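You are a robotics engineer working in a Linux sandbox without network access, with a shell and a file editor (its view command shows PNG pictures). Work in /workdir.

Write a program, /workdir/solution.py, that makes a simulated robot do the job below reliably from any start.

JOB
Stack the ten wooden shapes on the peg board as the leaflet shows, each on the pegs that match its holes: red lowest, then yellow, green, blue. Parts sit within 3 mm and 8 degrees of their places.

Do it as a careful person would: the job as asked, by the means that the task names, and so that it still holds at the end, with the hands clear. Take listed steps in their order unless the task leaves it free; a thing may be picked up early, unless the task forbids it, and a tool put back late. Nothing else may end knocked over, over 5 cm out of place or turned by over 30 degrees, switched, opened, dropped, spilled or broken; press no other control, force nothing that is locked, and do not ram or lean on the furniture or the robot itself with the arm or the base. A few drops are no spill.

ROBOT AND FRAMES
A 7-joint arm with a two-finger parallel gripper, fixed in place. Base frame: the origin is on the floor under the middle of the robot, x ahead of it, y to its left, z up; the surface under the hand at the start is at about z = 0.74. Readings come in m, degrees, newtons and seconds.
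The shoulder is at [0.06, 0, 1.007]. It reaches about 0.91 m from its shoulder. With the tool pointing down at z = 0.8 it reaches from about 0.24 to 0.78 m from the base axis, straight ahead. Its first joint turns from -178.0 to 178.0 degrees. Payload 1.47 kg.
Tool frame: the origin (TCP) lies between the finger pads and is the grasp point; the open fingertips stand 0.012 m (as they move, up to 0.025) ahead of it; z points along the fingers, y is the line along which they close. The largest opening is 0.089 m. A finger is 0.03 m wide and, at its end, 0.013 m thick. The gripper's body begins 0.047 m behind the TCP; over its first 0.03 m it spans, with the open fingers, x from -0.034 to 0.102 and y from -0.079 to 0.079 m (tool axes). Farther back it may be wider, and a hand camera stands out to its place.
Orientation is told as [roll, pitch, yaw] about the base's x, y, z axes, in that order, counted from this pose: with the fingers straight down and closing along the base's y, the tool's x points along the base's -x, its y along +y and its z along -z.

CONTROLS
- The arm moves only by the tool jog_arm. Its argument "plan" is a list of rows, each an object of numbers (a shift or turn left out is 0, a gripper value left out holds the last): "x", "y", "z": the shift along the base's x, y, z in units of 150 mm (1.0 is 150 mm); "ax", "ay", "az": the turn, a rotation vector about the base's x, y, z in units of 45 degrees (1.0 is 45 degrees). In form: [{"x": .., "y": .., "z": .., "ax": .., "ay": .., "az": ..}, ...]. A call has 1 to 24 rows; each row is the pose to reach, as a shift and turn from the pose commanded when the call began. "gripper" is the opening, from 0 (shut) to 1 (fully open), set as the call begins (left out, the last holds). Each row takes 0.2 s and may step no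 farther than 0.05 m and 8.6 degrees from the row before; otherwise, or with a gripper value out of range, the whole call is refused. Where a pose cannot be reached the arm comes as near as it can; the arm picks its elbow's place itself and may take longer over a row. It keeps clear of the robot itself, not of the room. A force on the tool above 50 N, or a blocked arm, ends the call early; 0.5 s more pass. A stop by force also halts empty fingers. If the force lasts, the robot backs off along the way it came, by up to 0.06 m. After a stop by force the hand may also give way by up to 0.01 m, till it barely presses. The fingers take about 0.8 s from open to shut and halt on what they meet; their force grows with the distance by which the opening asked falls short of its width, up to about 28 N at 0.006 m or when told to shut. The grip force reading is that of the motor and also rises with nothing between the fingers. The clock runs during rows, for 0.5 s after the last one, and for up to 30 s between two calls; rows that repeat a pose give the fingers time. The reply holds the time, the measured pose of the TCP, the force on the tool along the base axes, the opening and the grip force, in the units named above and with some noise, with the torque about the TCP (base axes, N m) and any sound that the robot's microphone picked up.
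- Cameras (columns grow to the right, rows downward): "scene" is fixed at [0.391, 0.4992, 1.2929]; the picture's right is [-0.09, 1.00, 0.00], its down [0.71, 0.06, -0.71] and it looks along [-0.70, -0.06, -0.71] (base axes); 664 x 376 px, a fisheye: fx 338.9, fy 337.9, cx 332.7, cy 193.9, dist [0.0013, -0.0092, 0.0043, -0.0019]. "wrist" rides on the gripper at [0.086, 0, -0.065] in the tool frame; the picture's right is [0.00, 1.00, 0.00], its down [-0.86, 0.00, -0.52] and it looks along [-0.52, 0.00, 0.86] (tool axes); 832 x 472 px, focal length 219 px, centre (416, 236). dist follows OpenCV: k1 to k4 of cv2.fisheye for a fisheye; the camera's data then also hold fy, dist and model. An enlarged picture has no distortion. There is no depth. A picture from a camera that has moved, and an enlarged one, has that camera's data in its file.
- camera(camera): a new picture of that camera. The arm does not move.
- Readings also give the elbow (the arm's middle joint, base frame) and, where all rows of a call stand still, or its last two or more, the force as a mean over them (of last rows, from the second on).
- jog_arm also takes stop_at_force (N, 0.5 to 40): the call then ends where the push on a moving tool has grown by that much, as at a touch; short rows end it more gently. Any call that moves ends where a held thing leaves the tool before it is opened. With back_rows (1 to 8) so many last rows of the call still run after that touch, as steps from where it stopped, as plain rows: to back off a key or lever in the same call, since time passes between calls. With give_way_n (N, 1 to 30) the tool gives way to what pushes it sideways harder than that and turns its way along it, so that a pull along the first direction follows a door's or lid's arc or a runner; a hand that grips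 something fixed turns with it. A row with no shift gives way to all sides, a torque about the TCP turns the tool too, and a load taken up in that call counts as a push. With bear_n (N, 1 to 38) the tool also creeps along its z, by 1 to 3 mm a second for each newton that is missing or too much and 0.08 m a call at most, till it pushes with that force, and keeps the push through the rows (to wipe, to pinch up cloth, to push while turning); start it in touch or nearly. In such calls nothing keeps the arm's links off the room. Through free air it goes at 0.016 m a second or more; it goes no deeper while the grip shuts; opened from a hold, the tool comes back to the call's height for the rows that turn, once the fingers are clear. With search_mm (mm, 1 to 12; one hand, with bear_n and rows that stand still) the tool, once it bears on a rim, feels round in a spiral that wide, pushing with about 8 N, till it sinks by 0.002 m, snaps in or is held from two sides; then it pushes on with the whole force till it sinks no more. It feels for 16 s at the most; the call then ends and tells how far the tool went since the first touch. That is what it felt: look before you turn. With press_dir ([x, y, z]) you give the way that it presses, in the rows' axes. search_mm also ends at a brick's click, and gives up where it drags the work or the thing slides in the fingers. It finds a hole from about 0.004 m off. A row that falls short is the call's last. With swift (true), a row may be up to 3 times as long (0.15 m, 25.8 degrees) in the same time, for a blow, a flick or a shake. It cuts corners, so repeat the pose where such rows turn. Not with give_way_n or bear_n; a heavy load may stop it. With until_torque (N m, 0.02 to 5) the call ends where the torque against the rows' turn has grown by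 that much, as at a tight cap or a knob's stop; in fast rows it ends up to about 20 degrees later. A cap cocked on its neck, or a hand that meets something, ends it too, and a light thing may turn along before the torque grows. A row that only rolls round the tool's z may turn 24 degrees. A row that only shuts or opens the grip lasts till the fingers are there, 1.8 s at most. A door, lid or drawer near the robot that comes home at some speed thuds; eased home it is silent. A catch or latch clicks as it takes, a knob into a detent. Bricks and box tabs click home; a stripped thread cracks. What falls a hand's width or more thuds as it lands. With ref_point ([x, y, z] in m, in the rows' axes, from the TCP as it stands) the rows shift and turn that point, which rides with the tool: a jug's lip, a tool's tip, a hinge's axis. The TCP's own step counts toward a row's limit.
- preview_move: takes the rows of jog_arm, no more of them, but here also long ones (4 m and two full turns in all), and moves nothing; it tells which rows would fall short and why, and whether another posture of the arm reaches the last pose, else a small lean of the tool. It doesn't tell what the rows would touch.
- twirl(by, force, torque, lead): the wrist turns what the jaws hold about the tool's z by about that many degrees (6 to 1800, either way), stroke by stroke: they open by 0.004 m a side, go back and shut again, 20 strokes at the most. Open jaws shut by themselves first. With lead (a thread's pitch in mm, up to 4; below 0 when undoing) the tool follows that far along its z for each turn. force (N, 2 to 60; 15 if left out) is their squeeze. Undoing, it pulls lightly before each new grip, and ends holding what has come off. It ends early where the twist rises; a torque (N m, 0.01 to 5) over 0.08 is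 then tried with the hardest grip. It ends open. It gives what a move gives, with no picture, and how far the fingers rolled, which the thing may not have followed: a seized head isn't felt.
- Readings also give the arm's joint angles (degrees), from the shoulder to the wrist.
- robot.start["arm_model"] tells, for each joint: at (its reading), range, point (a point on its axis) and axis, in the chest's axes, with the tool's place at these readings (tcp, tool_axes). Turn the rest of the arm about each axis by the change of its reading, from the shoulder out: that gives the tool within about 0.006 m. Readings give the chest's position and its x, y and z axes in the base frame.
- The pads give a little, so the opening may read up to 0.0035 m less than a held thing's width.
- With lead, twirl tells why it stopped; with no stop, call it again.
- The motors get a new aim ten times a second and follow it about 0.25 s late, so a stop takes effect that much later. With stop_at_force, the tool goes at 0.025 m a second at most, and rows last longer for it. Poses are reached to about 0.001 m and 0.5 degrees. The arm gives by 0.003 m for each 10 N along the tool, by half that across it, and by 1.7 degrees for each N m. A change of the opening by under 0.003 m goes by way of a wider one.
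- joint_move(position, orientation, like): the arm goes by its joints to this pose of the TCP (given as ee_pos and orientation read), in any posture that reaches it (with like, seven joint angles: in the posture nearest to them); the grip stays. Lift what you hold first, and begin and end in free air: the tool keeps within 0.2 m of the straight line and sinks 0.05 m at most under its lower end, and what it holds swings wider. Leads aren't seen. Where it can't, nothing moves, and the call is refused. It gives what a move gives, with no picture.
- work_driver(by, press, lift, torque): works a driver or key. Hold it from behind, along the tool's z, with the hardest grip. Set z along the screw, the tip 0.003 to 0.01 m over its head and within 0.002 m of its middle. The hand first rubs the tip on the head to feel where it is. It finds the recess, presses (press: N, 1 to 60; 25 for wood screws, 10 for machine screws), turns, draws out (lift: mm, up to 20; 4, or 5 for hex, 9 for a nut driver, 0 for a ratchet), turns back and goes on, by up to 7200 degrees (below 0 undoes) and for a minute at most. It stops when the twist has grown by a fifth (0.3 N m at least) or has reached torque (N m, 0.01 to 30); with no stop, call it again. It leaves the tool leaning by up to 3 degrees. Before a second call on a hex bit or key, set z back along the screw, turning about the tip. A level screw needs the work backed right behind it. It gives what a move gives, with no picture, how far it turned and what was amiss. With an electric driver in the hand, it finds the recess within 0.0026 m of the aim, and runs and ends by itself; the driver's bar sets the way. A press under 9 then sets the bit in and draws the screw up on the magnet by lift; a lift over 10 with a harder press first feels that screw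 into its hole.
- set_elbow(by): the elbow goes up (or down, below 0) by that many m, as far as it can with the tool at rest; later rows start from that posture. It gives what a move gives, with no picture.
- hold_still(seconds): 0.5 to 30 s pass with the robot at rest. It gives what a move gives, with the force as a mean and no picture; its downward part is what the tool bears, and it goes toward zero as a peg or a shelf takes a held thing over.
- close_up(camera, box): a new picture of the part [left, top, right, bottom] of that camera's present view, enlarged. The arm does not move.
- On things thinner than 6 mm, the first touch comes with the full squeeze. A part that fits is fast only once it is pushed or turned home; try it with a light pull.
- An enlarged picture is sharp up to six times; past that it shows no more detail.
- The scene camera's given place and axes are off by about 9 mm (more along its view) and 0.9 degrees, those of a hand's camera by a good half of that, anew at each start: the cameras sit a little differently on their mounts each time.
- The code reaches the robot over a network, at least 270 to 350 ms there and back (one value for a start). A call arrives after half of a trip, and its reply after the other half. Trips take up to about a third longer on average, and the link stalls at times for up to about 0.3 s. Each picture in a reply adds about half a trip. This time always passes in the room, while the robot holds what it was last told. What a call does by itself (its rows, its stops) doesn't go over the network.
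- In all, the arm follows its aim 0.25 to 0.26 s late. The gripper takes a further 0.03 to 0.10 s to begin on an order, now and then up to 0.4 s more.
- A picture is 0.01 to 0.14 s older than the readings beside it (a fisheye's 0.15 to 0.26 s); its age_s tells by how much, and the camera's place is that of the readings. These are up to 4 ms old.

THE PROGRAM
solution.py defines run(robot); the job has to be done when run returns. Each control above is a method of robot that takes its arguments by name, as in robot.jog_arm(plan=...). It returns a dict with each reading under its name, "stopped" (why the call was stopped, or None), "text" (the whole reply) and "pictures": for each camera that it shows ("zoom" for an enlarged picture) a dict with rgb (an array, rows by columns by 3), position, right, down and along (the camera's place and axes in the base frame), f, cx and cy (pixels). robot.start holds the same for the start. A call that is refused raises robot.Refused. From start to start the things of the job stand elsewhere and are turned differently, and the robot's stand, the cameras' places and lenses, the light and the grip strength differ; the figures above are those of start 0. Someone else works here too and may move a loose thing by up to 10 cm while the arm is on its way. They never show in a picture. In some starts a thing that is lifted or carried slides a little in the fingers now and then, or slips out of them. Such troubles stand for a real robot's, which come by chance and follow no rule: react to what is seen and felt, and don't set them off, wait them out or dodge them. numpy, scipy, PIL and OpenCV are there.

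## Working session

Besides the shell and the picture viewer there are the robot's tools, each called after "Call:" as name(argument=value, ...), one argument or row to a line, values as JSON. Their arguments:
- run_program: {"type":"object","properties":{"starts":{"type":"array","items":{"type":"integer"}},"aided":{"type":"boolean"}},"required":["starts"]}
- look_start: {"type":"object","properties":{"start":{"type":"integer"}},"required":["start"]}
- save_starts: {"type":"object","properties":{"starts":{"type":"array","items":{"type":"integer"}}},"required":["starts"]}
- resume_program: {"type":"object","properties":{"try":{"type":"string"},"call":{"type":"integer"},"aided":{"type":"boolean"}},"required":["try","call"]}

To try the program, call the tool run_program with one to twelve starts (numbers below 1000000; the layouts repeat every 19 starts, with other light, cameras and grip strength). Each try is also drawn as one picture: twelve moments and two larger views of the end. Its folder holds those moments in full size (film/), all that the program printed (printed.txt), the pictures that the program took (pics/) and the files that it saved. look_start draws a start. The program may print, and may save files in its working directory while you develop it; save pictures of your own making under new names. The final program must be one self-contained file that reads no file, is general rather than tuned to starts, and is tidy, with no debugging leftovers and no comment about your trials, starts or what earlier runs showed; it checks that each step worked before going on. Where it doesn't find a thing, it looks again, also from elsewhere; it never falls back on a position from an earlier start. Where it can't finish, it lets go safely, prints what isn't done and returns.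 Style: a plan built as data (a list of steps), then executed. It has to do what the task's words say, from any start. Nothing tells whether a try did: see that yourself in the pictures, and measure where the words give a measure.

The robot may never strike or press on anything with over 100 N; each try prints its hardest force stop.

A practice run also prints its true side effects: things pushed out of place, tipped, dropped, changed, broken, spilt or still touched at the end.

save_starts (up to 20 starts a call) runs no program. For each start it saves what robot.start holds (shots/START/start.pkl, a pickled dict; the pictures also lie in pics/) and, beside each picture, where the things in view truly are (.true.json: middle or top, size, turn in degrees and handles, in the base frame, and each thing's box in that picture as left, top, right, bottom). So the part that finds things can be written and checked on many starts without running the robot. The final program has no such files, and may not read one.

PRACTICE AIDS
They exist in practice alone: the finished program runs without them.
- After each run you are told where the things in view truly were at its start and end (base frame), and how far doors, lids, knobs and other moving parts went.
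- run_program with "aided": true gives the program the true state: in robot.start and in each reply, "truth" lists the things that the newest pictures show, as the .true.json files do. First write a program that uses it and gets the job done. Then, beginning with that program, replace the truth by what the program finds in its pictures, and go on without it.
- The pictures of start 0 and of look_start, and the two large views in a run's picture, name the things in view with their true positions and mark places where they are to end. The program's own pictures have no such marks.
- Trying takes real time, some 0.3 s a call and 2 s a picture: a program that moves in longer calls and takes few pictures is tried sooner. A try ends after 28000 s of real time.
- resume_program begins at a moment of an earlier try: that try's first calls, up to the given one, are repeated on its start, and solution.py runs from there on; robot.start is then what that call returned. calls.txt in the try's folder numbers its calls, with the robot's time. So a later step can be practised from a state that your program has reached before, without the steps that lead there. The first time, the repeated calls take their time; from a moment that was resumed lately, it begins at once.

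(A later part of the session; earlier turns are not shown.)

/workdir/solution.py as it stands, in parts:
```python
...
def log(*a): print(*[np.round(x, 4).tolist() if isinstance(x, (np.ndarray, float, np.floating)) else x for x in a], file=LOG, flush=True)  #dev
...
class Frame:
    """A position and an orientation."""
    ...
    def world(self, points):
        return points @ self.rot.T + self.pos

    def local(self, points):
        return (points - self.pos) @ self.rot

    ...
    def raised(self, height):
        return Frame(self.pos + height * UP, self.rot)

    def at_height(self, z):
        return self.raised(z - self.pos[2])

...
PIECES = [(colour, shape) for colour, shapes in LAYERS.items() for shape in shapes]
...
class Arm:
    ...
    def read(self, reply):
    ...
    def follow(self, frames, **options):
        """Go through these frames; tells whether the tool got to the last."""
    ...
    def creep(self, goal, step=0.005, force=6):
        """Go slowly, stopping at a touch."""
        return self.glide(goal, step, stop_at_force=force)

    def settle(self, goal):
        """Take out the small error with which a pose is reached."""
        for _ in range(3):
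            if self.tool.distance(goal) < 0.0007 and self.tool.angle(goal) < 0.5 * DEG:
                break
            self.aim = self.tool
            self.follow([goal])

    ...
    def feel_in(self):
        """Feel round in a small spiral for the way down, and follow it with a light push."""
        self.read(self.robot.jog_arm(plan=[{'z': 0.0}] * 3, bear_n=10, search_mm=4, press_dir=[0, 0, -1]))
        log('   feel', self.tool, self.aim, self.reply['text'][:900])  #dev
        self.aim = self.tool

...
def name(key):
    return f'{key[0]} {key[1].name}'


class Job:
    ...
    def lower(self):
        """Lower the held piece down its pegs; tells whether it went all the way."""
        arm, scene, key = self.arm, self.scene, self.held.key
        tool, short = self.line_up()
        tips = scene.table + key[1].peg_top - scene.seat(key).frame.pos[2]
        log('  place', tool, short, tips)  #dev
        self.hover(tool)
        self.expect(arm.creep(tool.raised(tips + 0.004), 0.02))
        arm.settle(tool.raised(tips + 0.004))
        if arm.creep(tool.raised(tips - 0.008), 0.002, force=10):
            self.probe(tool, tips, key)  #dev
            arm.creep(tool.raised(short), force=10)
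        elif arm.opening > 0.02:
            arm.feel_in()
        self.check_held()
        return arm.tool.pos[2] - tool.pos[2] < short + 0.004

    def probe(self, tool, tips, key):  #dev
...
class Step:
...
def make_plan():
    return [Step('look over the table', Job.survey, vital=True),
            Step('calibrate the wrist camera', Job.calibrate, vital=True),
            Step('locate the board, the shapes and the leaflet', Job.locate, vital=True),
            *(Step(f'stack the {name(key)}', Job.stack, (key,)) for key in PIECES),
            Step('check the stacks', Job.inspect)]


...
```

Call:
run_program(
  starts=[0,6,4,1],
)

```text
start 0: the program ran to its end; ended at 598 s after 309 calls; force stops 0; side effects: none; picture: runs/008_start0/film.png
truly, at the start (base frame, m): peg board middle [0.315, 0.461, 0.788], turned -49.0 degrees; wooden circle middle [0.223, 0.716, 0.748], turned 93.0 degrees; wooden oblong middle [0.4, 0.577, 0.748], turned 140.0 degrees; wooden oblong middle [0.039, 0.587, 0.748], turned 135.0 degrees; wooden triangle middle [0.319, 0.623, 0.748], turned -133.0 degrees; wooden triangle middle [0.129, 0.678, 0.748], turned 72.0 degrees; wooden triangle middle [0.588, 0.121, 0.748], turned -29.0 degrees; wooden square middle [0.276, 0.814, 0.748], turned -33.0 degrees; wooden square middle [0.521, 0.318, 0.748], turned -71.0 degrees; wooden square middle [0.711, 0.254, 0.748], turned 169.0 degrees; wooden square middle [0.302, 0.317, 0.748], turned -24.0 degrees
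truly, at the end (base frame, m): peg board middle [0.316, 0.46, 0.788], turned -47.0 degrees; wooden circle middle [0.231, 0.552, 0.771], turned 154.0 degrees; wooden oblong middle [0.285, 0.494, 0.771], turned 133.0 degrees; wooden oblong middle [0.284, 0.494, 0.787], turned 133.0 degrees; wooden triangle middle [0.335, 0.434, 0.787], turned 73.0 degrees; wooden triangle middle [0.346, 0.436, 0.803], turned -47.0 degrees; wooden square middle [0.401, 0.367, 0.771], turned -137.0 degrees; wooden square middle [0.401, 0.367, 0.787], turned -47.0 degrees; wooden square middle [0.401, 0.367, 0.803], turned 133.0 degrees; wooden square middle [0.402, 0.367, 0.819], turned -47.0 degrees; shape stacker leaflet middle [0.588, 0.717, 0.873], turned -47.0 degrees
All ten shapes are stacked.

start 6: the program ran to its end; ended at 742 s after 377 calls; force stops 0; side effects: none; picture: runs/008_start6/film.png
truly, at the start (base frame, m): peg board middle [0.208, 0.462, 0.788], turned 121.0 degrees; wooden circle middle [0.41, 0.482, 0.748], turned 74.0 degrees; wooden oblong middle [0.419, 0.238, 0.748], turned 109.0 degrees; wooden oblong middle [0.256, 0.809, 0.748], turned -155.0 degrees; wooden triangle middle [0.593, 0.304, 0.748], turned -64.0 degrees; wooden triangle middle [0.371, 0.687, 0.748], turned 4.0 degrees; wooden triangle middle [0.544, 0.108, 0.748], turned -150.0 degrees; wooden square middle [0.184, 0.708, 0.748], turned -52.0 degrees; wooden square middle [0.701, 0.263, 0.748], turned -87.0 degrees; wooden square middle [0.517, 0.522, 0.748], turned 115.0 degrees; wooden square middle [0.483, 0.416, 0.748], turned 97.0 degrees
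truly, at the end (base frame, m): peg board middle [0.209, 0.464, 0.788], turned 126.0 degrees; wooden circle middle [0.284, 0.363, 0.771], turned 145.0 degrees; wooden oblong middle [0.236, 0.427, 0.771], turned 124.0 degrees; wooden oblong middle [0.256, 0.809, 0.748], turned -155.0 degrees; wooden triangle middle [0.192, 0.493, 0.771], turned -114.0 degrees; wooden triangle middle [0.186, 0.501, 0.787], turned 6.0 degrees; wooden triangle middle [0.192, 0.493, 0.803], turned -114.0 degrees; wooden square middle [0.134, 0.565, 0.771], turned -54.0 degrees; wooden square middle [0.134, 0.566, 0.787], turned -144.0 degrees; wooden square middle [0.134, 0.566, 0.803], turned 36.0 degrees; wooden square middle [0.135, 0.566, 0.819], turned 126.0 degrees
red oblong: it is not seated
red oblong: it is nowhere to be seen
red oblong: it is nowhere to be seen
red oblong: it is nowhere to be seen
red oblong: it is nowhere to be seen
red oblong: the arm did not get there (None)
red oblong: the arm did not get there (None)
yellow triangle: the fingers did not close on it
Not done: stack the red oblong (every attempt failed); stack the yellow oblong (a shape that belongs under it is missing); check the stacks (not seen in place: green triangle)

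start 4: the program ran to its end; ended at 558 s after 287 calls; force stops 0; side effects: none; picture: runs/008_start4/film.png
truly, at the start (base frame, m): peg board middle [0.433, 0.154, 0.788], turned -91.0 degrees; wooden circle middle [0.33, 0.251, 0.748], turned 160.0 degrees; wooden oblong middle [0.342, 0.128, 0.748], turned 172.0 degrees; wooden oblong middle [0.473, 0.403, 0.748], turned -52.0 degrees; wooden triangle middle [0.739, -0.063, 0.748], turned -145.0 degrees; wooden triangle middle [0.544, 0.556, 0.748], turned 74.0 degrees; wooden triangle middle [0.511, -0.235, 0.748], turned 156.0 degrees; wooden square middle [0.64, 0.332, 0.748], turned -2.0 degrees; wooden square middle [0.62, 0.025, 0.748], turned -170.0 degrees; wooden square middle [0.393, -0.136, 0.748], turned 123.0 degrees; wooden square middle [0.495, -0.089, 0.748], turned -164.0 degrees
truly, at the end (base frame, m): peg board middle [0.432, 0.153, 0.788], turned -91.0 degrees; wooden circle middle [0.434, 0.279, 0.771], turned -154.0 degrees; wooden oblong middle [0.432, 0.199, 0.771], turned 89.0 degrees; wooden oblong middle [0.433, 0.199, 0.787], turned -90.0 degrees; wooden triangle middle [0.428, 0.121, 0.771], turned 29.0 degrees; wooden triangle middle [0.429, 0.121, 0.787], turned 29.0 degrees; wooden triangle middle [0.428, 0.111, 0.803], turned 149.0 degrees; wooden square middle [0.43, 0.028, 0.771], turned -91.0 degrees; wooden square middle [0.43, 0.028, 0.787], turned 179.0 degrees; wooden square middle [0.43, 0.028, 0.803], turned 179.0 degrees; wooden square middle [0.431, 0.027, 0.819], turned -91.0 degrees
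All ten shapes are stacked.

start 1: the program ran to its end; ended at 633 s after 320 calls; force stops 0; side effects: none; picture: runs/008_start1/film.png
truly, at the start (base frame, m): peg board middle [0.261, 0.409, 0.788], turned 126.0 degrees; wooden circle middle [0.001, 0.698, 0.748], turned -111.0 degrees; wooden oblong middle [0.494, 0.313, 0.748], turned 119.0 degrees; wooden oblong middle [0.329, 0.643, 0.748], turned 173.0 degrees; wooden triangle middle [0.618, 0.222, 0.748], turned 164.0 degrees; wooden triangle middle [0.117, 0.726, 0.748], turned 44.0 degrees; wooden triangle middle [0.569, 0.127, 0.748], turned 75.0 degrees; wooden square middle [-0.061, 0.571, 0.748], turned -176.0 degrees; wooden square middle [0.432, 0.479, 0.748], turned 178.0 degrees; wooden square middle [0.456, 0.07, 0.748], turned 146.0 degrees; wooden square middle [0.405, 0.158, 0.748], turned 112.0 degrees
truly, at the end (base frame, m): peg board middle [0.262, 0.403, 0.788], turned 126.0 degrees; wooden circle middle [0.336, 0.301, 0.771], turned -170.0 degrees; wooden oblong middle [0.289, 0.366, 0.771], turned 127.0 degrees; wooden oblong middle [0.289, 0.366, 0.787], turned 126.0 degrees; wooden triangle middle [0.246, 0.432, 0.771], turned -114.0 degrees; wooden triangle middle [0.239, 0.44, 0.787], turned 6.0 degrees; wooden triangle middle [0.235, 0.43, 0.803], turned 126.0 degrees; wooden square middle [0.188, 0.505, 0.771], turned -54.0 degrees; wooden square middle [0.188, 0.505, 0.787], turned 126.0 degrees; wooden square middle [0.189, 0.505, 0.803], turned -144.0 degrees; wooden square middle [0.188, 0.505, 0.819], turned -144.0 degrees
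red triangle: the fingers did not close on it
Not done: check the stacks (not seen in place: green triangle)
```

```bash
cd /workdir && for s in 0 6 4 1; do echo == $s; grep -h "PROBE\|feel\|SETBACK\|FAILED\|unflip" runs/008_start$s/log.txt | cut -c1-420; done; grep -h -A12 "feel" runs/008_start*/log.txt | cut -c1-300 | head -30
```

```text
== 0
  PROBE red circle [1.3668, -2.2427, 0.1563, 2.9774, 0.1869, -1.7891, -2.927, 2.5413]
  PROBE red oblong [0.6094, -2.7069, -0.5283, 2.431, 0.7856, -1.7844, -1.6999, 3.4083]
  PROBE red triangle [0.5924, -2.8216, -1.1175, 3.1285, 1.3498, -2.3154, -0.5607, 0.9494]
  PROBE red square [1.3886, -3.053, -0.2382, 2.2598, 1.6002, -1.8534, -2.0925, 2.0545]
  PROBE yellow oblong [1.0347, -3.2695, -1.1527, 2.8242, 0.0073, -2.893, -1.4979, 2.9125]
  PROBE yellow triangle [0.1373, -2.4713, -0.7948, 1.5128, 0.1827, -1.388, -2.3708, 3.2828]
  PROBE yellow square [1.0688, -2.5491, -0.1918, 2.4192, 2.3771, -2.751, 0.1097, 1.8705]
  PROBE green triangle [0.8411, -3.8218, -0.8662, 1.4978, 0.4039, -2.3571, -0.956, 2.5455]
  PROBE green square [0.3625, -2.7405, -0.8419, 3.6672, 1.3455, -1.3102, -0.8383, 1.787]
  PROBE blue square [0.9384, -3.4991, -0.6888, 1.7856, 1.2794, -2.7833, -1.4058, 2.8689]
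== 6
  PROBE red circle [0.26, -4.0942, -1.3529, 1.8752, 2.1993, -1.8845, -1.5218, 2.2109]
   feel <[236.9, 431.2, 784.9] [180.0, 0.6, 122.5]> <[231.6, 424.5, 826.4] [-179.8, 0.6, 121.3]> t: 143.5
SETBACK red oblong it is not seated
SETBACK red oblong it is nowhere to be seen
SETBACK red oblong it is nowhere to be seen
SETBACK red oblong it is nowhere to be seen
SETBACK red oblong it is nowhere to be seen
SETBACK red oblong the arm did not get there (None)
SETBACK red oblong the arm did not get there (None)
FAILED stack the red oblong (every attempt failed)
  PROBE red triangle [0.8594, -2.2199, -0.3634, 2.8695, 2.0829, -3.0219, 0.2706, 1.8726]
  PROBE red square [1.918, -1.5231, -1.9065, 2.5392, 1.0592, -3.9923, -1.1284, 1.9975]
FAILED stack the yellow oblong (a shape that belongs under it is missing)
SETBACK yellow triangle the fingers did not close on it
  PROBE yellow triangle [0.6894, -2.9306, -0.8314, 3.2276, 1.3179, -2.4133, -0.2597, 2.7645]
  PROBE yellow square [1.4012, -2.1479, -1.0863, 2.4674, 0.8467, -2.9266, -0.8819, 3.8753]
  PROBE green triangle [0.3499, -2.3091, -1.0567, 2.3228, 0.5128, -2.1691, -1.0875, 2.5899]
  PROBE green square [0.664, -1.932, -2.1973, 2.8086, 0.8067, -3.7424, -0.481, 2.7429]
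  PROBE blue square [0.5557, -1.9818, -1.3488, 1.8757, 0.6206, -3.7976, -0.9828, 2.532]
FAILED check the stacks (not seen in place: green triangle)
== 4
  PROBE red circle [1.1995, -2.2131, -0.8003, 2.8934, 1.8817, -1.1859, -1.8291, 2.7968]
   feel <[432.0, 200.2, 786.4] [179.9, -0.1, 89.6]> <[433.1, 201.7, 825.9] [179.6, -0.3, 89.7]> t: 135.8
  PROBE red triangle [1.2945, -3.6982, -0.2062, 3.1992, 1.0809, -2.5924, -0.7234, 3.4987]
  PROBE red square [0.4808, -1.4881, -1.5184, 4.1093, 1.6892, -3.1006, -1.9109, 2.3137]
  PROBE yellow oblong [0.251, -3.4047, -1.3422, 2.7086, -0.0919, -4.6174, -1.7736, 1.4967]
  PROBE yellow triangle [0.9461, -3.2307, -0.6531, 3.1325, 1.017, -3.5103, -0.5239, 2.4409]
  PROBE yellow square [1.5582, -2.7965, -0.44, 3.6127, 1.6855, -2.4048, -1.3054, 1.7886]
  PROBE green triangle [0.446, -2.8731, -1.1637, 2.2719, 0.7904, -2.6126, -0.9024, 4.2111]
  PROBE green square [0.854, -4.8001, -1.0476, 2.9982, 1.2682, -3.2006, -0.5341, 2.2088]
  PROBE blue square [0.8207, -4.1862, -0.5797, 2.7072, 1.0388, -3.516, -1.1554, 3.4167]
== 1
  PROBE red circle [0.6442, -2.8897, -1.2432, 1.9464, 2.0351, -2.3114, -1.6948, 1.3441]
  PROBE red oblong [0.9875, -2.9203, -0.3129, 2.5878, 3.8837, -0.8431, 0.6402, 1.7902]
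SETBACK red triangle the fingers did not close on it
  PROBE red triangle [3.3983, -3.8224, 1.5346, 2.1464, 1.9082, -2.8088, -0.6741, 4.2975]
  PROBE red square [1.6128, -2.8728, -0.2739, 3.3177, 1.7665, -1.5697, -0.9896, 2.0725]
   feel <[287.9, 367.9, 803.7] [179.6, 0.0, 125.8]> <[288.5, 369.3, 827.0] [179.4, 0.4, 125.7]> t: 352.2
  PROBE yellow triangle [0.0141, -3.6823, -1.7608, 3.048, -0.9495, -2.0051, -2.3361, 3.3567]
  PROBE yellow square [1.388, -2.0923, -0.0772, 2.9601, 1.6694, -2.202, -0.1456, 2.3917]
  PROBE green triangle [-0.2291, -1.3821, -1.4716, 2.3239, 0.9675, -0.7811, -0.8084, 3.6325]
  PROBE green square [1.261, -2.0534, 0.073, 3.6324, 0.4003, -1.9616, -1.7354, 1.1804]
  PROBE blue square [1.3763, -2.2984, 0.0759, 2.8581, 0.7494, -2.134, -0.6925, 2.9621]
FAILED check the stacks (not seen in place: green triangle)
   feel <[287.9, 367.9, 803.7] [179.6, 0.0, 125.8]> <[288.5, 369.3, 827.0] [179.4, 0.4, 125.7]> t: 352.2
ee_pos: [0.2879, 0.3679, 0.8037]
orientation: [0.4, 0.0, -54.2]
contact_force: [-0.8, -0.1, 0.5]
mean force: [-0.7, -2.62, 5.75]
moment: [-0.03, -0.01, 0.0]
grip_width: 0.0559
finger_force: 28.1
joint angles: [24.6, 10.7, 33.2, 136.4, -10.7, 34.6, -59.6]
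elbow: [0.1353, 0.0662, 1.2872]
joints allow a turn about the tool's z of: [240.0, -150.0]
the tool went since the first touch: [-0.0006, -0.0014, -0.0232]
chest position: [-0.0002, -0.0001, 1.007]
--
   feel <[432.0, 200.2, 786.4] [179.9, -0.1, 89.6]> <[433.1, 201.7, 825.9] [179.6, -0.3, 89.7]> t: 135.8
ee_pos: [0.432, 0.2002, 0.7864]
orientation: [0.1, 0.1, -90.4]
contact_force: [-0.2, -0.6, 0.8]
mean force: [-0.92, -0.53, 3.81]
moment: [0.02, -0.01, 0.0]
grip_width: 0.0559
finger_force: 27.7
joint angles: [50.2, 10.8, -21.3, 138.9, 7.6, 31.1, -66.9]
elbow: [0.1409, 0.0679, 1.2897]
joints allow a turn about the tool's z of: [280.0, -110.0]
the tool went since the first touch: [-0.0012, -0.0014, -0.0394]
chest position: [-0.0, -0.0002, 1.0071]
--
   feel <[236.9, 431.2, 784.9] [180.0, 0.6, 122.5]> <[231.6, 424.5, 826.4] [-179.8, 0.6, 121.3]> t: 143.5
ee_pos: [0.2369, 0.4312, 0.7849]
```

```bash
cd /workdir && awk '/STEP stack the red oblong/,/STEP stack the red triangle/' runs/008_start6/log.txt | cut -c1-230 | sed 's/ E \[.*\]//' | grep -v "see \[" | sed -n '9,28p;50,80p'; for s in 6 1; do tail -7 runs/008_start$s/log.txt | cut -c1-220; done
```

```text
   jog 115.0 9 {} <[419.4, 238.3, 885.3] [180.0, 0.0, 109.0]> err [-0.4, 0.3, 0.4] 0.0 F [-0.2, -0.1, 0.0] w 0.0558 J [28, -1, 6, 132, 0, 48, -76]  
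   jog 117.5 7 {} <[232.8, 424.9, 885.8] [180.0, -0.1, 120.8]> err [-0.3, 1.9, 0.9] 0.1 F [-0.2, 0.2, -0.5] w 0.0558 J [45, 4, 24, 127, -2, 49, -52]  
  held red oblong <[234.6, 423.7, 860.1] [-0.5, -0.6, 120.6]> s=1.00 [1.0, 1.0] in hand <[-2.0, 0.9, 25.7] [179.5, 0.5, 0.2]> change [-2.0184, 0.8682, 1.0666] 0.7
  board wood board <[209.2, 462.2, 739.9] [0.0, 0.0, 120.9]> s=0.79 [0.93, 0.79] moved <[-0.0, 0.4, -0.0] [-0.0, -0.0, 0.0]>
  place <[231.1, 424.3, 787.6] [-179.5, 0.5, 121.2]> 0.0007 0.042
   jog 119.8 1 {} <[231.6, 424.8, 884.8] [-179.8, 0.5, 121.3]> err [0.5, 0.5, -0.1] 0.3 F [-0.2, 0.4, -0.3] w 0.0558 J [45, 4, 24, 126, -3, 50, -51]  
   jog 122.6 3 {'stop_at_force': 6} <[230.8, 425.1, 834.5] [-179.8, 0.5, 121.3]> err [-0.3, 0.8, 0.9] 0.3 F [-0.1, 0.2, -0.3] w 0.0558 J [45, 10, 23, 129, -6, 42, -48]  
   jog 123.7 1 {} <[231.3, 423.7, 833.7] [-179.1, 0.3, 120.8]> err [0.2, -0.6, 0.1] 0.6 F [0.2, 0.2, -0.8] w 0.0558 J [45, 10, 23, 129, -6, 42, -49]  
   jog 124.7 1 {} <[231.0, 423.9, 834.1] [-179.8, 0.5, 121.3]> err [-0.1, -0.4, 0.5] 0.3 F [0.1, -0.5, -0.5] w 0.0558 J [45, 10, 23, 129, -6, 42, -48]  
   jog 127.0 7 {'stop_at_force': 10} <[231.6, 424.5, 826.4] [-179.8, 0.6, 121.3]> err [0.5, 0.2, 4.8] 0.3 F [0.2, -0.5, 0.7] w 0.0558 J [45, 11, 23, 130, -7, 41, -48] stopped in row 7: the force on the tool ch
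   feel <[236.9, 431.2, 784.9] [180.0, 0.6, 122.5]> <[231.6, 424.5, 826.4] [-179.8, 0.6, 121.3]> t: 143.5
ee_pos: [0.2369, 0.4312, 0.7849]
orientation: [0.0, -0.6, -57.5]
contact_force: [-0.3, 2.1, 2.9]
mean force: [0.07, -1.07, 6.51]
moment: [0.08, -0.02, -0.02]
grip_width: 0.0558
finger_force: 22.2
joint angles: [45.8, 18.2, 21.8, 128.7, -12.5, 35.3, -45.6]
elbow: [0.1432, 0.1135, 1.2722]
   jog 196.7 5 {} <[466.0, 190.8, 975.7] [-179.7, -37.1, 25.5]> err [-0.5, -2.3, -4.2] 0.4 F [-0.2, 0.6, 0.2] w 0.0672 J [34, -24, -11, 155, -12, 12, 8]  
   jog 201.1 10 {} <[197.5, 425.1, 979.1] [-179.5, -37.1, 71.8]> err [-0.7, -3.1, -0.8] 0.4 F [0.6, -0.6, 0.3] w 0.0672 J [74, -24, -2, 155, -1, 12, 1]  
   jog 206.1 13 {} <[197.9, 425.6, 977.7] [-179.6, -14.9, 162.0]> err [-0.3, -2.6, -2.2] 0.4 F [-0.8, -0.2, -0.5] w 0.0672 J [111, -4, -44, 119, 13, 66, -101]  
   jog 209.3 5 {} <[353.3, 338.7, 976.9] [-179.8, -14.9, -160.7]> err [0.5, -3.0, -3.0] 0.2 F [0.2, -0.3, 1.0] w 0.0672 J [97, 11, -55, 106, 14, 82, -162]  
   jog 213.8 12 {} <[466.5, 191.6, 977.5] [-179.5, -14.9, 115.5]> err [0.0, -1.5, -2.4] 0.5 F [1.1, 0.4, -0.3] w 0.0672 J [90, -8, -69, 119, 8, 66, -98]  
   jog 219.7 20 {} <[358.9, 333.6, 977.5] [-179.5, -15.2, -33.3]> err [-0.7, -2.2, -2.4] 0.5 F [-0.6, -0.7, 0.6] w 0.0672 J [62, -5, -7, 122, -18, 63, 97]  
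   jog 220.8 1 {} <[352.4, 339.6, 976.5] [-179.4, -15.1, -40.9]> err [-0.4, -2.1, -3.4] 0.6 F [-0.2, 0.1, 0.4] w 0.0672 J [62, -4, -6, 120, -17, 66, 105]  
   jog 224.7 9 {} <[352.4, 338.5, 977.1] [-179.5, -14.8, -100.9]> err [-0.4, -3.2, -2.8] 0.6 F [-0.3, 0.9, 0.4] w 0.0672 J [59, 6, -6, 107, -6, 81, 155]  
   jog 229.2 12 {} <[198.3, 424.7, 976.6] [-179.7, -15.2, -17.6]> err [0.1, -3.5, -3.3] 0.5 F [0.4, -0.2, 0.9] w 0.0672 J [70, -4, 9, 120, -16, 66, 103]  
SETBACK red oblong it is nowhere to be seen
   jog 234.3 10 {} <[353.2, 339.7, 977.8] [-179.9, -37.3, 49.7]> err [0.4, -2.0, -2.1] 0.5 F [-0.8, 0.3, -0.3] w 0.0672 J [75, -26, -30, 153, -36, 15, 25]  
   jog 237.9 5 {} <[465.9, 189.6, 977.4] [-179.4, -36.8, 25.1]> err [-0.6, -3.5, -2.5] 0.5 F [0.1, -0.8, -0.4] w 0.0672 J [56, -27, -35, 152, -41, 17, 29]  
   jog 242.2 10 {} <[196.9, 424.9, 976.6] [-179.6, -36.9, 71.7]> err [-1.3, -3.3, -3.3] 0.4 F [0.7, -1.4, 0.1] w 0.0672 J [92, -25, -23, 154, -28, 14, 21]  
   jog 247.3 13 {} <[198.1, 425.3, 977.1] [-179.6, -14.9, 162.1]> err [-0.1, -2.9, -2.8] 0.4 F [0.1, 0.8, 0.5] w 0.0672 J [156, -32, -79, 119, -18, 68, -76]  
   elbow [0.2172, -0.0136, 1.2594]
   elbow now [0.134, 0.0091, 1.294] <[197.8, 425.2, 976.8] [-179.6, -14.9, 162.0]>
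   jog 251.9 5 {} <[352.4, 340.6, 980.7] [179.6, -15.0, -160.4]> err [-0.4, -1.1, 0.8] 0.4 F [-0.9, 0.3, -0.2] w 0.0672 J [156, -24, -99, 105, -14, 83, -138]  
   jog 256.3 12 {} <[465.0, 194.3, 980.6] [179.9, -14.9, 115.6]> err [-1.5, 1.2, 0.7] 0.2 F [0.0, 0.6, 0.3] w 0.0672 J [96, -13, -72, 120, 3, 65, -93]  
   jog 262.5 20 {} <[360.0, 335.9, 980.0] [-179.9, -14.9, -33.4]> err [0.4, 0.1, 0.1] 0.2 F [-0.2, -0.9, -0.6] w 0.0672 J [62, -5, -7, 121, -17, 64, 96]  
   jog 263.5 1 {} <[352.6, 341.7, 980.6] [-179.8, -14.9, -40.4]> err [-0.2, 0.0, 0.7] 0.3 F [0.7, -0.1, 0.2] w 0.0672 J [63, -3, -6, 119, -17, 67, 104]  
   jog 267.4 9 {} <[352.1, 342.0, 980.3] [-179.9, -15.1, -100.6]> err [-0.7, 0.3, 0.4] 0.1 F [0.5, -0.7, -1.3] w 0.0672 J [60, 7, -7, 105, -6, 82, 155]  
   jog 272.0 12 {} <[198.1, 428.4, 980.4] [179.8, -15.1, -17.6]> err [-0.1, 0.2, 0.5] 0.3 F [-0.2, 0.7, -0.2] w 0.0672 J [70, -3, 8, 119, -16, 67, 103]  
SETBACK red oblong it is nowhere to be seen
   jog 276.7 10 {} <[352.2, 342.7, 980.9] [179.8, -37.1, 49.4]> err [-0.6, 1.0, 1.0] 0.2 F [-0.5, 0.4, -0.1] w 0.0672 J [69, -25, -23, 153, -29, 14, 22]  
   jog 280.1 5 {} <[464.8, 192.2, 979.2] [-179.8, -37.3, 25.6]> err [-1.7, -0.9, -0.7] 0.5 F [-0.1, 0.5, 0.2] w 0.0672 J [52, -26, -30, 153, -37, 15, 26]  
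   jog 284.5 10 {} <[199.3, 428.9, 979.3] [180.0, -37.0, 72.1]> err [1.1, 0.7, -0.6] 0.0 F [0.9, -0.1, -0.3] w 0.0672 J [89, -24, -20, 153, -24, 14, 18]  
   jog 289.4 13 {} <[198.5, 428.9, 980.5] [180.0, -15.2, 162.1]> err [0.3, 0.7, 0.6] 0.2 F [-0.5, 0.3, 0.2] w 0.0672 J [153, -26, -79, 119, -11, 66, -82]  
   jog 293.4 5 {} <[353.6, 341.8, 980.4] [179.9, -15.1, -160.6]> err [0.8, 0.1, 0.5] 0.1 F [0.3, 0.5, -0.7] w 0.0672 J [155, -40, -90, 104, -28, 88, -126]  
   elbow [0.2506, -0.0319, 1.234]
   elbow now [0.1503, 0.0356, 1.2886] <[353.4, 342.2, 980.0] [179.9, -15.1, -160.5]>
   jog 300.3 12 {} <[466.9, 193.5, 981.2] [180.0, -15.1, 115.2]> err [0.4, 0.4, 1.3] 0.2 F [0.6, 0.8, -0.6] w 0.0672 J [137, 6, -121, 118, 22, 69, -108]  
STEP check the stacks 735.2 92
   jog 738.6 6 {} <[187.6, 397.0, 940.7] [179.8, -20.3, 72.1]> err [-0.5, 0.1, 0.8] 0.4 F [-0.3, 0.4, 0.3] w 0.0634 J [99, -23, -27, 149, -20, 33, 14] E [0.1, -0.07, 1.3]  
  board wood board <[209.4, 463.9, 739.9] [0.0, 0.0, 126.2]> s=0.81 [0.98, 0.81] moved <[0.5, -0.1, -0.0] [0.0, -0.0, -0.2]>
  seated red circle <[285.1, 362.2, 761.2] [0.2, -0.4, 126.3]> s=1.00 [1.0] <[-0.8, -0.9, -0.7] [0.2, -0.4, 0.0]>
  seated green triangle <[186.9, 496.4, 788.5] [0.4, 0.4, 126.5]> s=0.94 [0.94] <[1.5, -1.1, -5.5] [0.4, 0.4, 0.3]>
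  seated blue square <[135.7, 565.0, 810.8] [0.1, -0.6, 126.5]> s=0.98 [0.98] <[-0.9, -0.4, 0.9] [0.1, -0.6, 0.2]>
FAILED check the stacks (not seen in place: green triangle)
   jog 629.3 9 {} <[231.1, 339.1, 940.5] [-179.8, -20.0, 62.9]> err [0.4, -0.4, 0.8] 0.4 F [-0.6, -0.1, 0.0] w 0.0638 J [37, -32, 27, 155, 25, 36, -18] E [-0.05, -0.05, 1.28]  
  board wood board <[261.1, 403.0, 739.7] [0.0, -0.0, 125.9]> s=0.92 [0.97, 0.92] moved <[1.4, 0.3, -0.0] [0.0, -0.0, -0.1]>
  seated red circle <[335.9, 300.3, 760.9] [0.1, -0.3, 125.9]> s=1.00 [1.0] <[-1.0, -0.4, -0.8] [0.1, -0.3, 0.0]>
  seated yellow oblong <[287.4, 365.8, 776.8] [0.5, -1.0, 125.6]> s=0.90 [0.9] <[0.4, 0.5, -0.9] [0.5, -1.0, -0.2]>
  seated green triangle <[238.0, 435.3, 788.7] [0.4, 0.4, 125.7]> s=0.94 [0.94] <[1.7, -0.2, -5.0] [0.4, 0.4, -0.2]>
  seated blue square <[187.3, 504.4, 810.8] [0.2, -2.0, 126.0]> s=0.98 [0.98] <[-0.6, 0.5, 1.1] [0.2, -2.0, 0.1]>
FAILED check the stacks (not seen in place: green triangle)
```

```bash
cd /workdir && cp solution.py dev/sol_008.py && python3 - <<'E'
s=open('solution.py').read()
s=s.replace("""        arm.settle(tool.raised(tips + 0.004))
""","""        if not getattr(self, 'mapped', None) == key:
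            self.mapped = key
            for dx, dy in ((2.6,0),(-2.6,0),(0,2.6),(0,-2.6),(1.8,0),(-1.8,0),(0,1.8),(0,-1.8)):
                g = Frame(tool.world(np.array([dx, dy, 0]) / 1e3), tool.rot)
                arm.follow([g.raised(tips + 0.003)]); arm.settle(g.raised(tips + 0.003))
                p0 = tool.local(arm.tool.pos) * 1e3
                ok = arm.creep(g.raised(tips - 0.007), 0.0007, force=2.5)
                p1 = tool.local(arm.tool.pos) * 1e3
                row = ''
                if not ok:
                    a = arm.aim
                    arm.follow([a.raised(-0.002)] * 4)
                    row = (np.round(tool.local(arm.tool.pos) * 1e3 + [0, 0, tips * 1e3], 1).tolist(), np.round(arm.force @ tool.rot, 1).tolist(), np.round(np.array(arm.reply['moment']) @ tool.rot, 2).tolist())
                log('  MAP', name(key), dx, dy, np.round(p0[:2], 1).tolist(), ok, np.round(p1 + [0, 0, tips * 1e3], 1).tolist(), row)
                arm.follow([arm.aim.at_height(tool.pos[2] + tips + 0.003)])
            return False
        arm.settle(tool.raised(tips + 0.004))
""")
s=s.replace("            self.probe(tool, tips, key)  #dev\n","").replace("            arm.feel_in()\n","            pass\n")
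s=s.replace("for key in PIECES),","for key in PIECES[:4]),").replace("""            Step('check the stacks', Job.inspect)]""","]")
open('solution.py','w').write(s)
E
```

```text
(no output)
```

Call:
run_program(
  starts=[6,2],
)

```text
start 6: the program ran to its end; ended at 524 s after 307 calls; force stops 0; side effects: none; picture: runs/009_start6/film.png
truly, at the start (base frame, m): peg board middle [0.208, 0.462, 0.788], turned 121.0 degrees; wooden circle middle [0.41, 0.482, 0.748], turned 74.0 degrees; wooden oblong middle [0.419, 0.238, 0.748], turned 109.0 degrees; wooden oblong middle [0.256, 0.809, 0.748], turned -155.0 degrees; wooden triangle middle [0.593, 0.304, 0.748], turned -64.0 degrees; wooden triangle middle [0.371, 0.687, 0.748], turned 4.0 degrees; wooden triangle middle [0.544, 0.108, 0.748], turned -150.0 degrees; wooden square middle [0.184, 0.708, 0.748], turned -52.0 degrees; wooden square middle [0.701, 0.263, 0.748], turned -87.0 degrees; wooden square middle [0.517, 0.522, 0.748], turned 115.0 degrees; wooden square middle [0.483, 0.416, 0.748], turned 97.0 degrees
truly, at the end (base frame, m): peg board middle [0.207, 0.46, 0.788], turned 121.0 degrees; wooden circle middle [0.272, 0.352, 0.771], turned 129.0 degrees; wooden oblong middle [0.23, 0.42, 0.771], turned 121.0 degrees; wooden oblong middle [0.256, 0.809, 0.748], turned -155.0 degrees; wooden triangle middle [0.187, 0.499, 0.771], turned 1.0 degrees; wooden triangle middle [0.371, 0.687, 0.748], turned 4.0 degrees; wooden square middle [0.142, 0.569, 0.771], turned -59.0 degrees; wooden square middle [0.701, 0.263, 0.748], turned -87.0 degrees; wooden square middle [0.517, 0.522, 0.748], turned 115.0 degrees; pennant middle [0.058, 0.925, 0.783],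 turned 135.0 degrees; paddle middle [0.013, 0.97, 0.811], turned 45.0 degrees; bow deck middle [-0.108, 0.886, 0.752], turned -31.0 degrees; shape stacker leaflet middle [0.529, 0.8, 0.873], turned -50.0 degrees
All ten shapes are stacked.

start 2: the program ran to its end; ended at 485 s after 288 calls; force stops 0; side effects: none; picture: runs/009_start2/film.png
truly, at the start (base frame, m): peg board middle [0.275, 0.503, 0.788], turned 133.0 degrees; wooden circle middle [0.056, 0.614, 0.748], turned 41.0 degrees; wooden oblong middle [0.452, 0.452, 0.748], turned -136.0 degrees; wooden oblong middle [0.285, 0.748, 0.748], turned 129.0 degrees; wooden triangle middle [0.411, 0.592, 0.748], turned -72.0 degrees; wooden triangle middle [0.031, 0.721, 0.748], turned 78.0 degrees; wooden triangle middle [0.635, 0.284, 0.748], turned -122.0 degrees; wooden square middle [0.3, 0.639, 0.748], turned -51.0 degrees; wooden square middle [0.499, 0.321, 0.748], turned 73.0 degrees; wooden square middle [0.51, 0.531, 0.748], turned -66.0 degrees; wooden square middle [0.153, 0.466, 0.748], turned -174.0 degrees
truly, at the end (base frame, m): peg board middle [0.274, 0.502, 0.788], turned 132.0 degrees; wooden circle middle [0.359, 0.41, 0.771], turned 55.0 degrees; wooden oblong middle [0.305, 0.468, 0.771], turned -47.0 degrees; wooden oblong middle [0.285, 0.748, 0.748], turned 129.0 degrees; wooden triangle middle [0.254, 0.528, 0.771], turned -108.0 degrees; wooden triangle middle [0.031, 0.721, 0.748], turned 78.0 degrees; wooden triangle middle [0.635, 0.284, 0.748], turned -122.0 degrees; wooden square middle [0.189, 0.594, 0.771], turned -47.0 degrees; wooden square middle [0.499, 0.321, 0.748], turned 73.0 degrees; wooden square middle [0.51, 0.531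, 0.748], turned -66.0 degrees; wooden square middle [0.153, 0.466, 0.748], turned -174.0 degrees; pennant middle [0.023, 0.96, 0.783], turned 135.0 degrees
All ten shapes are stacked.
```

```bash
cd /workdir && for s in 6 2; do grep -h "MAP" runs/009_start$s/log.txt | sed 's/  MAP red //; s/, / /g' ; grep -h "  board" runs/009_start$s/log.txt | sed 's/.*moved//' | tr '\n' ' '; echo; done
```

```text
circle 2.6 0 [2.9 0.3] False [3.4 -0.1 1.5] ([3.4 0.1 1.5] [1.8 -0.8 -3.1] [0.01 0.04 0.04])
circle -2.6 0 [-2.4 -0.7] False [-2.6 -0.7 1.6] ([-2.0 -0.4 2.4] [2.6 0.3 -1.4] [-0.01 0.08 0.0])
circle 0 2.6 [0.1 2.5] False [-1.0 2.4 2.9] ([-0.8 2.2 3.4] [-1.0 -0.6 -2.5] [0.05 -0.01 -0.01])
circle 0 -2.6 [0.3 -2.6] False [0.4 -2.9 1.6] ([0.4 -2.7 1.6] [0.0 0.5 -3.2] [-0.02 -0.02 -0.03])
circle 1.8 0 [2.1 0.3] False [2.0 0.7 1.8] ([1.8 0.9 2.4] [-2.4 -0.3 -2.4] [0.0 -0.08 0.01])
circle -1.8 0 [-2.4 0.0] False [-1.4 0.4 3.3] ([-1.5 0.5 3.5] [2.1 1.0 -2.9] [-0.04 0.07 0.04])
circle 0 1.8 [-0.1 1.6] True [-0.7 1.7 7.8] 
circle 0 -1.8 [-0.3 -2.3] False [-1.0 -2.9 1.4] ([-0.9 -2.7 1.4] [-0.8 -1.5 -4.1] [0.01 0.01 -0.0])
oblong 2.6 0 [3.0 0.2] False [2.9 0.3 1.2] ([2.7 0.4 1.2] [-0.4 0.2 -2.4] [0.04 0.0 -0.02])
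oblong -2.6 0 [-2.8 0.3] False [-3.1 0.7 1.8] ([-2.8 1.0 2.2] [1.8 -0.7 -3.8] [0.03 0.07 -0.04])
oblong 0 2.6 [0.2 3.2] False [0.5 2.9 1.5] ([0.7 3.1 1.5] [-1.0 -1.8 -3.6] [0.07 -0.02 -0.02])
oblong 0 -2.6 [0.0 -2.6] False [-0.5 -2.5 1.4] ([-0.2 -2.2 1.5] [0.1 0.3 -2.8] [0.04 0.03 -0.0])
oblong 1.8 0 [1.3 -0.1] False [2.5 0.5 1.5] ([2.6 0.6 1.5] [-1.3 -1.9 -3.9] [0.06 -0.04 0.02])
oblong -1.8 0 [-2.0 -0.4] True [-1.6 0.2 6.6] 
oblong 0 1.8 [-0.1 1.4] False [-0.2 2.1 1.3] ([0.0 2.3 1.4] [-1.4 -1.5 -4.3] [0.0 -0.02 0.03])
oblong 0 -1.8 [-0.2 -1.8] False [-0.2 -2.2 2.3] ([-0.0 -2.1 2.3] [-2.4 0.8 -1.7] [-0.02 -0.06 0.02])
triangle 2.6 0 [3.0 -0.4] False [2.8 0.3 0.9] ([3.8 0.2 0.9] [-2.0 -1.0 -4.5] [0.06 -0.02 -0.03])
triangle -2.6 0 [-2.2 -0.1] False [-1.4 -0.4 6.2] ([-1.5 -0.2 8.2] [0.4 -0.3 0.5] [-0.01 0.0 -0.03])
triangle 0 2.6 [0.2 2.4] False [0.4 2.6 1.0] ([0.5 2.8 1.0] [-1.8 -1.3 -4.4] [0.05 -0.02 0.03])
triangle 0 -2.6 [0.7 -2.8] False [0.2 -3.0 0.9] ([0.7 -2.5 0.8] [-0.2 -0.3 -3.5] [-0.02 0.01 -0.01])
triangle 1.8 0 [1.5 0.1] False [2.4 0.3 0.9] ([2.5 0.4 0.9] [-0.5 -1.8 -4.0] [0.04 -0.05 0.05])
triangle -1.8 0 [-1.6 -0.8] True [-1.2 -1.0 6.4] 
triangle 0 1.8 [0.9 1.3] False [0.8 2.2 0.7] ([1.1 2.5 0.8] [-0.8 -1.0 -4.1] [-0.02 -0.0 -0.01])
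triangle 0 -1.8 [0.5 -2.2] False [-0.8 -2.3 1.4] ([-0.5 -1.8 1.7] [-1.6 -0.1 -3.3] [-0.06 -0.1 0.04])
square 2.6 0 [1.5 0.3] False [1.7 -0.2 1.1] ([1.7 -0.1 1.2] [-2.1 0.0 -1.8] [0.01 -0.0 -0.01])
square -2.6 0 [-3.8 0.4] False [-3.7 -1.0 0.2] ([-3.4 -1.2 0.3] [-0.5 0.8 -3.1] [0.03 0.03 0.03])
square 0 2.6 [-0.6 2.0] False [-0.0 1.0 1.8] ([-0.4 0.7 2.1] [1.1 -2.3 -3.4] [0.02 0.05 -0.02])
square 0 -2.6 [-1.0 -2.8] False [-0.7 -1.6 1.4] ([-0.5 -1.6 1.5] [-0.6 2.8 -3.2] [-0.07 0.0 0.01])
square 1.8 0 [1.0 -0.3] False [1.0 -0.5 2.0] ([1.1 -0.3 4.3] [-2.3 -0.3 0.4] [0.02 -0.06 -0.02])
square -1.8 0 [-2.5 0.3] False [-2.7 0.4 0.1] ([-1.0 -0.2 1.3] [2.2 -0.6 -2.9] [-0.01 0.06 -0.02])
square 0 1.8 [-0.8 1.6] False [0.2 1.5 1.2] ([-0.1 1.3 1.5] [1.9 -1.5 -2.8] [0.03 0.09 -0.01])
square 0 -1.8 [-0.7 -2.1] False [0.0 -1.7 1.1] ([-0.1 -1.9 1.2] [0.5 1.6 -2.5] [-0.05 0.08 -0.01])
 <[-0.0, -1.3, -0.0] [-0.0, -0.0, -0.3]>  <[-0.2, 0.2, -0.0] [-0.0, -0.0, 0.0]>  <[0.1, -0.2, -0.0] [-0.0, -0.0, -0.0]>  <[-0.3, 0.4, -0.0] [-0.0, -0.0, 0.1]>  <[-0.7, 1.0, -0.0] [0.0, -0.0, -0.3]>  <[0.3, -0.2, -0.0] [0.0, -0.0, 0.0]>  <[-0.3, 0.1, -0.0] [0.0, 0.0, 0.3]>  <[-0.9, 0.7, -0.0] [0.0, 0.0, 0.2]>  <[0.2, 0.5, -0.0] [0.0, 0.0, -0.2]>  <[-0.1, 0.3, -0.0] [0.0, 0.0, 0.1]>  <[0.1, -0.3, -0.0] [0.0, 0.0, -0.1]>  <[0.1, 0.3, -0.0] [0.0, 0.0, 0.1]> 
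circle 2.6 0 [2.3 -0.3] False [1.4 -0.1 1.7] ([1.5 -0.0 1.8] [-3.0 -0.9 -3.8] [0.05 -0.05 0.02])
circle -2.6 0 [-2.1 0.1] False [-1.5 -0.5 2.7] ([-1.7 -0.1 2.7] [2.2 -0.5 -2.0] [0.02 0.05 0.03])
circle 0 2.6 [-0.6 2.7] False [-0.6 2.8 0.9] ([-0.5 3.2 1.0] [-0.3 -2.0 -3.8] [0.04 -0.01 0.02])
circle 0 -2.6 [0.2 -2.8] False [-0.0 -1.8 2.0] ([-0.0 -1.8 2.2] [0.3 2.4 -2.5] [-0.07 -0.0 0.02])
circle 1.8 0 [1.6 -0.3] False [2.4 -0.5 0.8] ([2.6 -0.4 0.9] [0.2 -1.6 -2.8] [0.05 -0.04 0.04])
circle -1.8 0 [-2.4 0.3] False [-1.2 0.0 3.2] ([-1.3 0.4 4.7] [2.8 -1.0 -0.4] [0.05 0.05 -0.02])
circle 0 1.8 [-0.6 2.0] False [-0.6 1.7 1.7] ([-0.7 1.6 2.0] [0.6 -3.0 -4.2] [0.06 -0.0 0.02])
circle 0 -1.8 [0.1 -1.8] True [-0.8 -0.9 6.8] 
oblong 2.6 0 [1.8 0.9] False [3.1 0.5 1.3] ([3.1 0.8 1.3] [-0.1 -1.5 -3.7] [0.1 -0.05 -0.0])
oblong -2.6 0 [-3.7 -0.7] False [-2.6 -0.1 2.4] ([-2.5 -0.1 2.7] [2.7 1.1 -1.8] [-0.0 0.08 0.01])
oblong 0 2.6 [0.5 2.6] False [-0.3 2.8 1.0] ([-0.3 2.6 1.1] [-0.7 -1.6 -3.2] [0.03 -0.02 0.03])
oblong 0 -2.6 [-0.1 -2.7] False [-0.5 -1.4 2.4] ([0.1 -1.6 2.1] [-1.8 1.9 -2.4] [0.03 -0.06 -0.02])
oblong 1.8 0 [1.4 -0.9] False [1.8 -0.2 1.4] ([1.9 -0.1 1.5] [-0.7 -1.0 -3.0] [0.11 -0.06 0.02])
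oblong -1.8 0 [-1.8 0.2] True [-1.6 0.1 6.7] 
oblong 0 1.8 [-0.1 2.7] False [0.0 2.8 1.2] ([-0.2 3.1 1.2] [-0.1 -1.3 -2.7] [0.07 0.01 -0.05])
oblong 0 -1.8 [0.1 -1.4] False [-0.5 -1.0 2.6] ([-0.4 -0.8 3.0] [-0.3 1.9 -3.2] [-0.01 -0.03 0.02])
triangle 2.6 0 [2.4 -0.0] False [2.8 0.1 1.3] ([2.7 0.4 1.4] [0.5 -0.7 -2.9] [-0.05 -0.03 0.01])
triangle -2.6 0 [-2.9 -0.3] False [-2.3 -0.2 1.8] ([-2.2 -0.1 1.9] [1.2 -1.2 -2.0] [0.02 0.03 -0.02])
triangle 0 2.6 [-0.2 2.4] False [-0.5 2.2 1.7] ([-0.5 2.2 1.8] [-1.3 -2.1 -4.0] [0.02 -0.05 0.03])
triangle 0 -2.6 [0.2 -2.7] False [0.1 -2.0 2.4] ([0.2 -2.0 2.5] [-2.1 1.3 -3.3] [-0.02 -0.06 -0.02])
triangle 1.8 0 [2.8 -0.5] False [1.8 0.5 1.7] ([1.6 0.5 2.0] [-2.0 -1.4 -2.5] [-0.02 -0.06 0.04])
triangle -1.8 0 [-1.3 -0.4] True [-0.6 -0.4 7.5] 
triangle 0 1.8 [0.7 1.4] False [0.9 1.6 2.2] ([0.9 1.7 2.1] [-1.2 -1.8 -2.3] [0.06 0.02 0.01])
triangle 0 -1.8 [-0.1 -2.3] False [-0.3 -2.0 2.2] ([0.2 -1.5 2.9] [-0.4 0.7 -2.9] [-0.04 -0.01 -0.01])
square 2.6 0 [3.4 0.5] False [2.6 0.8 1.1] ([2.5 0.9 1.3] [-1.3 0.0 -2.7] [0.06 -0.07 0.01])
square -2.6 0 [-2.2 0.8] False [-2.2 1.0 -0.3] ([-2.2 0.9 -0.4] [0.3 0.3 -2.8] [0.02 -0.01 0.0])
square 0 2.6 [0.8 3.3] False [1.4 2.6 0.7] ([1.4 2.8 0.7] [0.5 -3.5 -2.7] [0.14 0.02 -0.04])
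square 0 -2.6 [-0.4 -2.4] False [-0.3 -2.3 -0.3] ([-0.0 -2.0 -0.3] [-0.7 -0.2 -3.0] [0.03 0.08 -0.02])
square 1.8 0 [2.3 1.0] False [2.1 1.4 1.9] ([1.9 1.4 3.9] [0.1 0.2 -0.3] [0.01 -0.01 0.01])
square -1.8 0 [-1.2 0.6] False [-0.6 0.9 0.6] ([-0.5 0.9 0.7] [1.3 -0.2 -3.0] [0.01 0.01 0.01])
square 0 1.8 [0.0 1.9] False [0.7 1.4 1.7] ([1.0 1.4 1.9] [0.3 -1.1 -2.3] [0.04 0.04 -0.02])
square 0 -1.8 [0.7 -0.8] False [1.0 0.2 1.2] ([1.0 0.1 1.2] [-0.4 2.8 -2.4] [-0.08 0.07 0.03])
 <[-0.3, 0.2, -0.0] [-0.0, 0.0, -0.0]>  <[-0.5, 0.5, 0.0] [-0.0, 0.0, -0.0]>  <[-0.1, -0.1, 0.0] [-0.0, 0.0, -0.0]>  <[0.0, 0.0, -0.0] [0.0, 0.0, -0.0]>  <[-0.2, 1.3, -0.0] [0.0, 0.0, -0.4]>  <[0.2, -0.1, -0.0] [0.0, -0.0, -0.0]>  <[-0.2, 0.1, -0.0] [0.0, 0.0, 0.0]>  <[0.0, -0.1, -0.0] [0.0, 0.0, 0.0]>  <[1.4, 0.2, -0.0] [0.0, 0.0, -0.0]>  <[-0.8, 0.1, 0.0] [0.0, 0.0, -0.0]>  <[0.0, -0.1, 0.0] [0.0, 0.0, -0.0]>  <[-0.1, 0.3, -0.0] [0.0, 0.0, -0.0]> 
```

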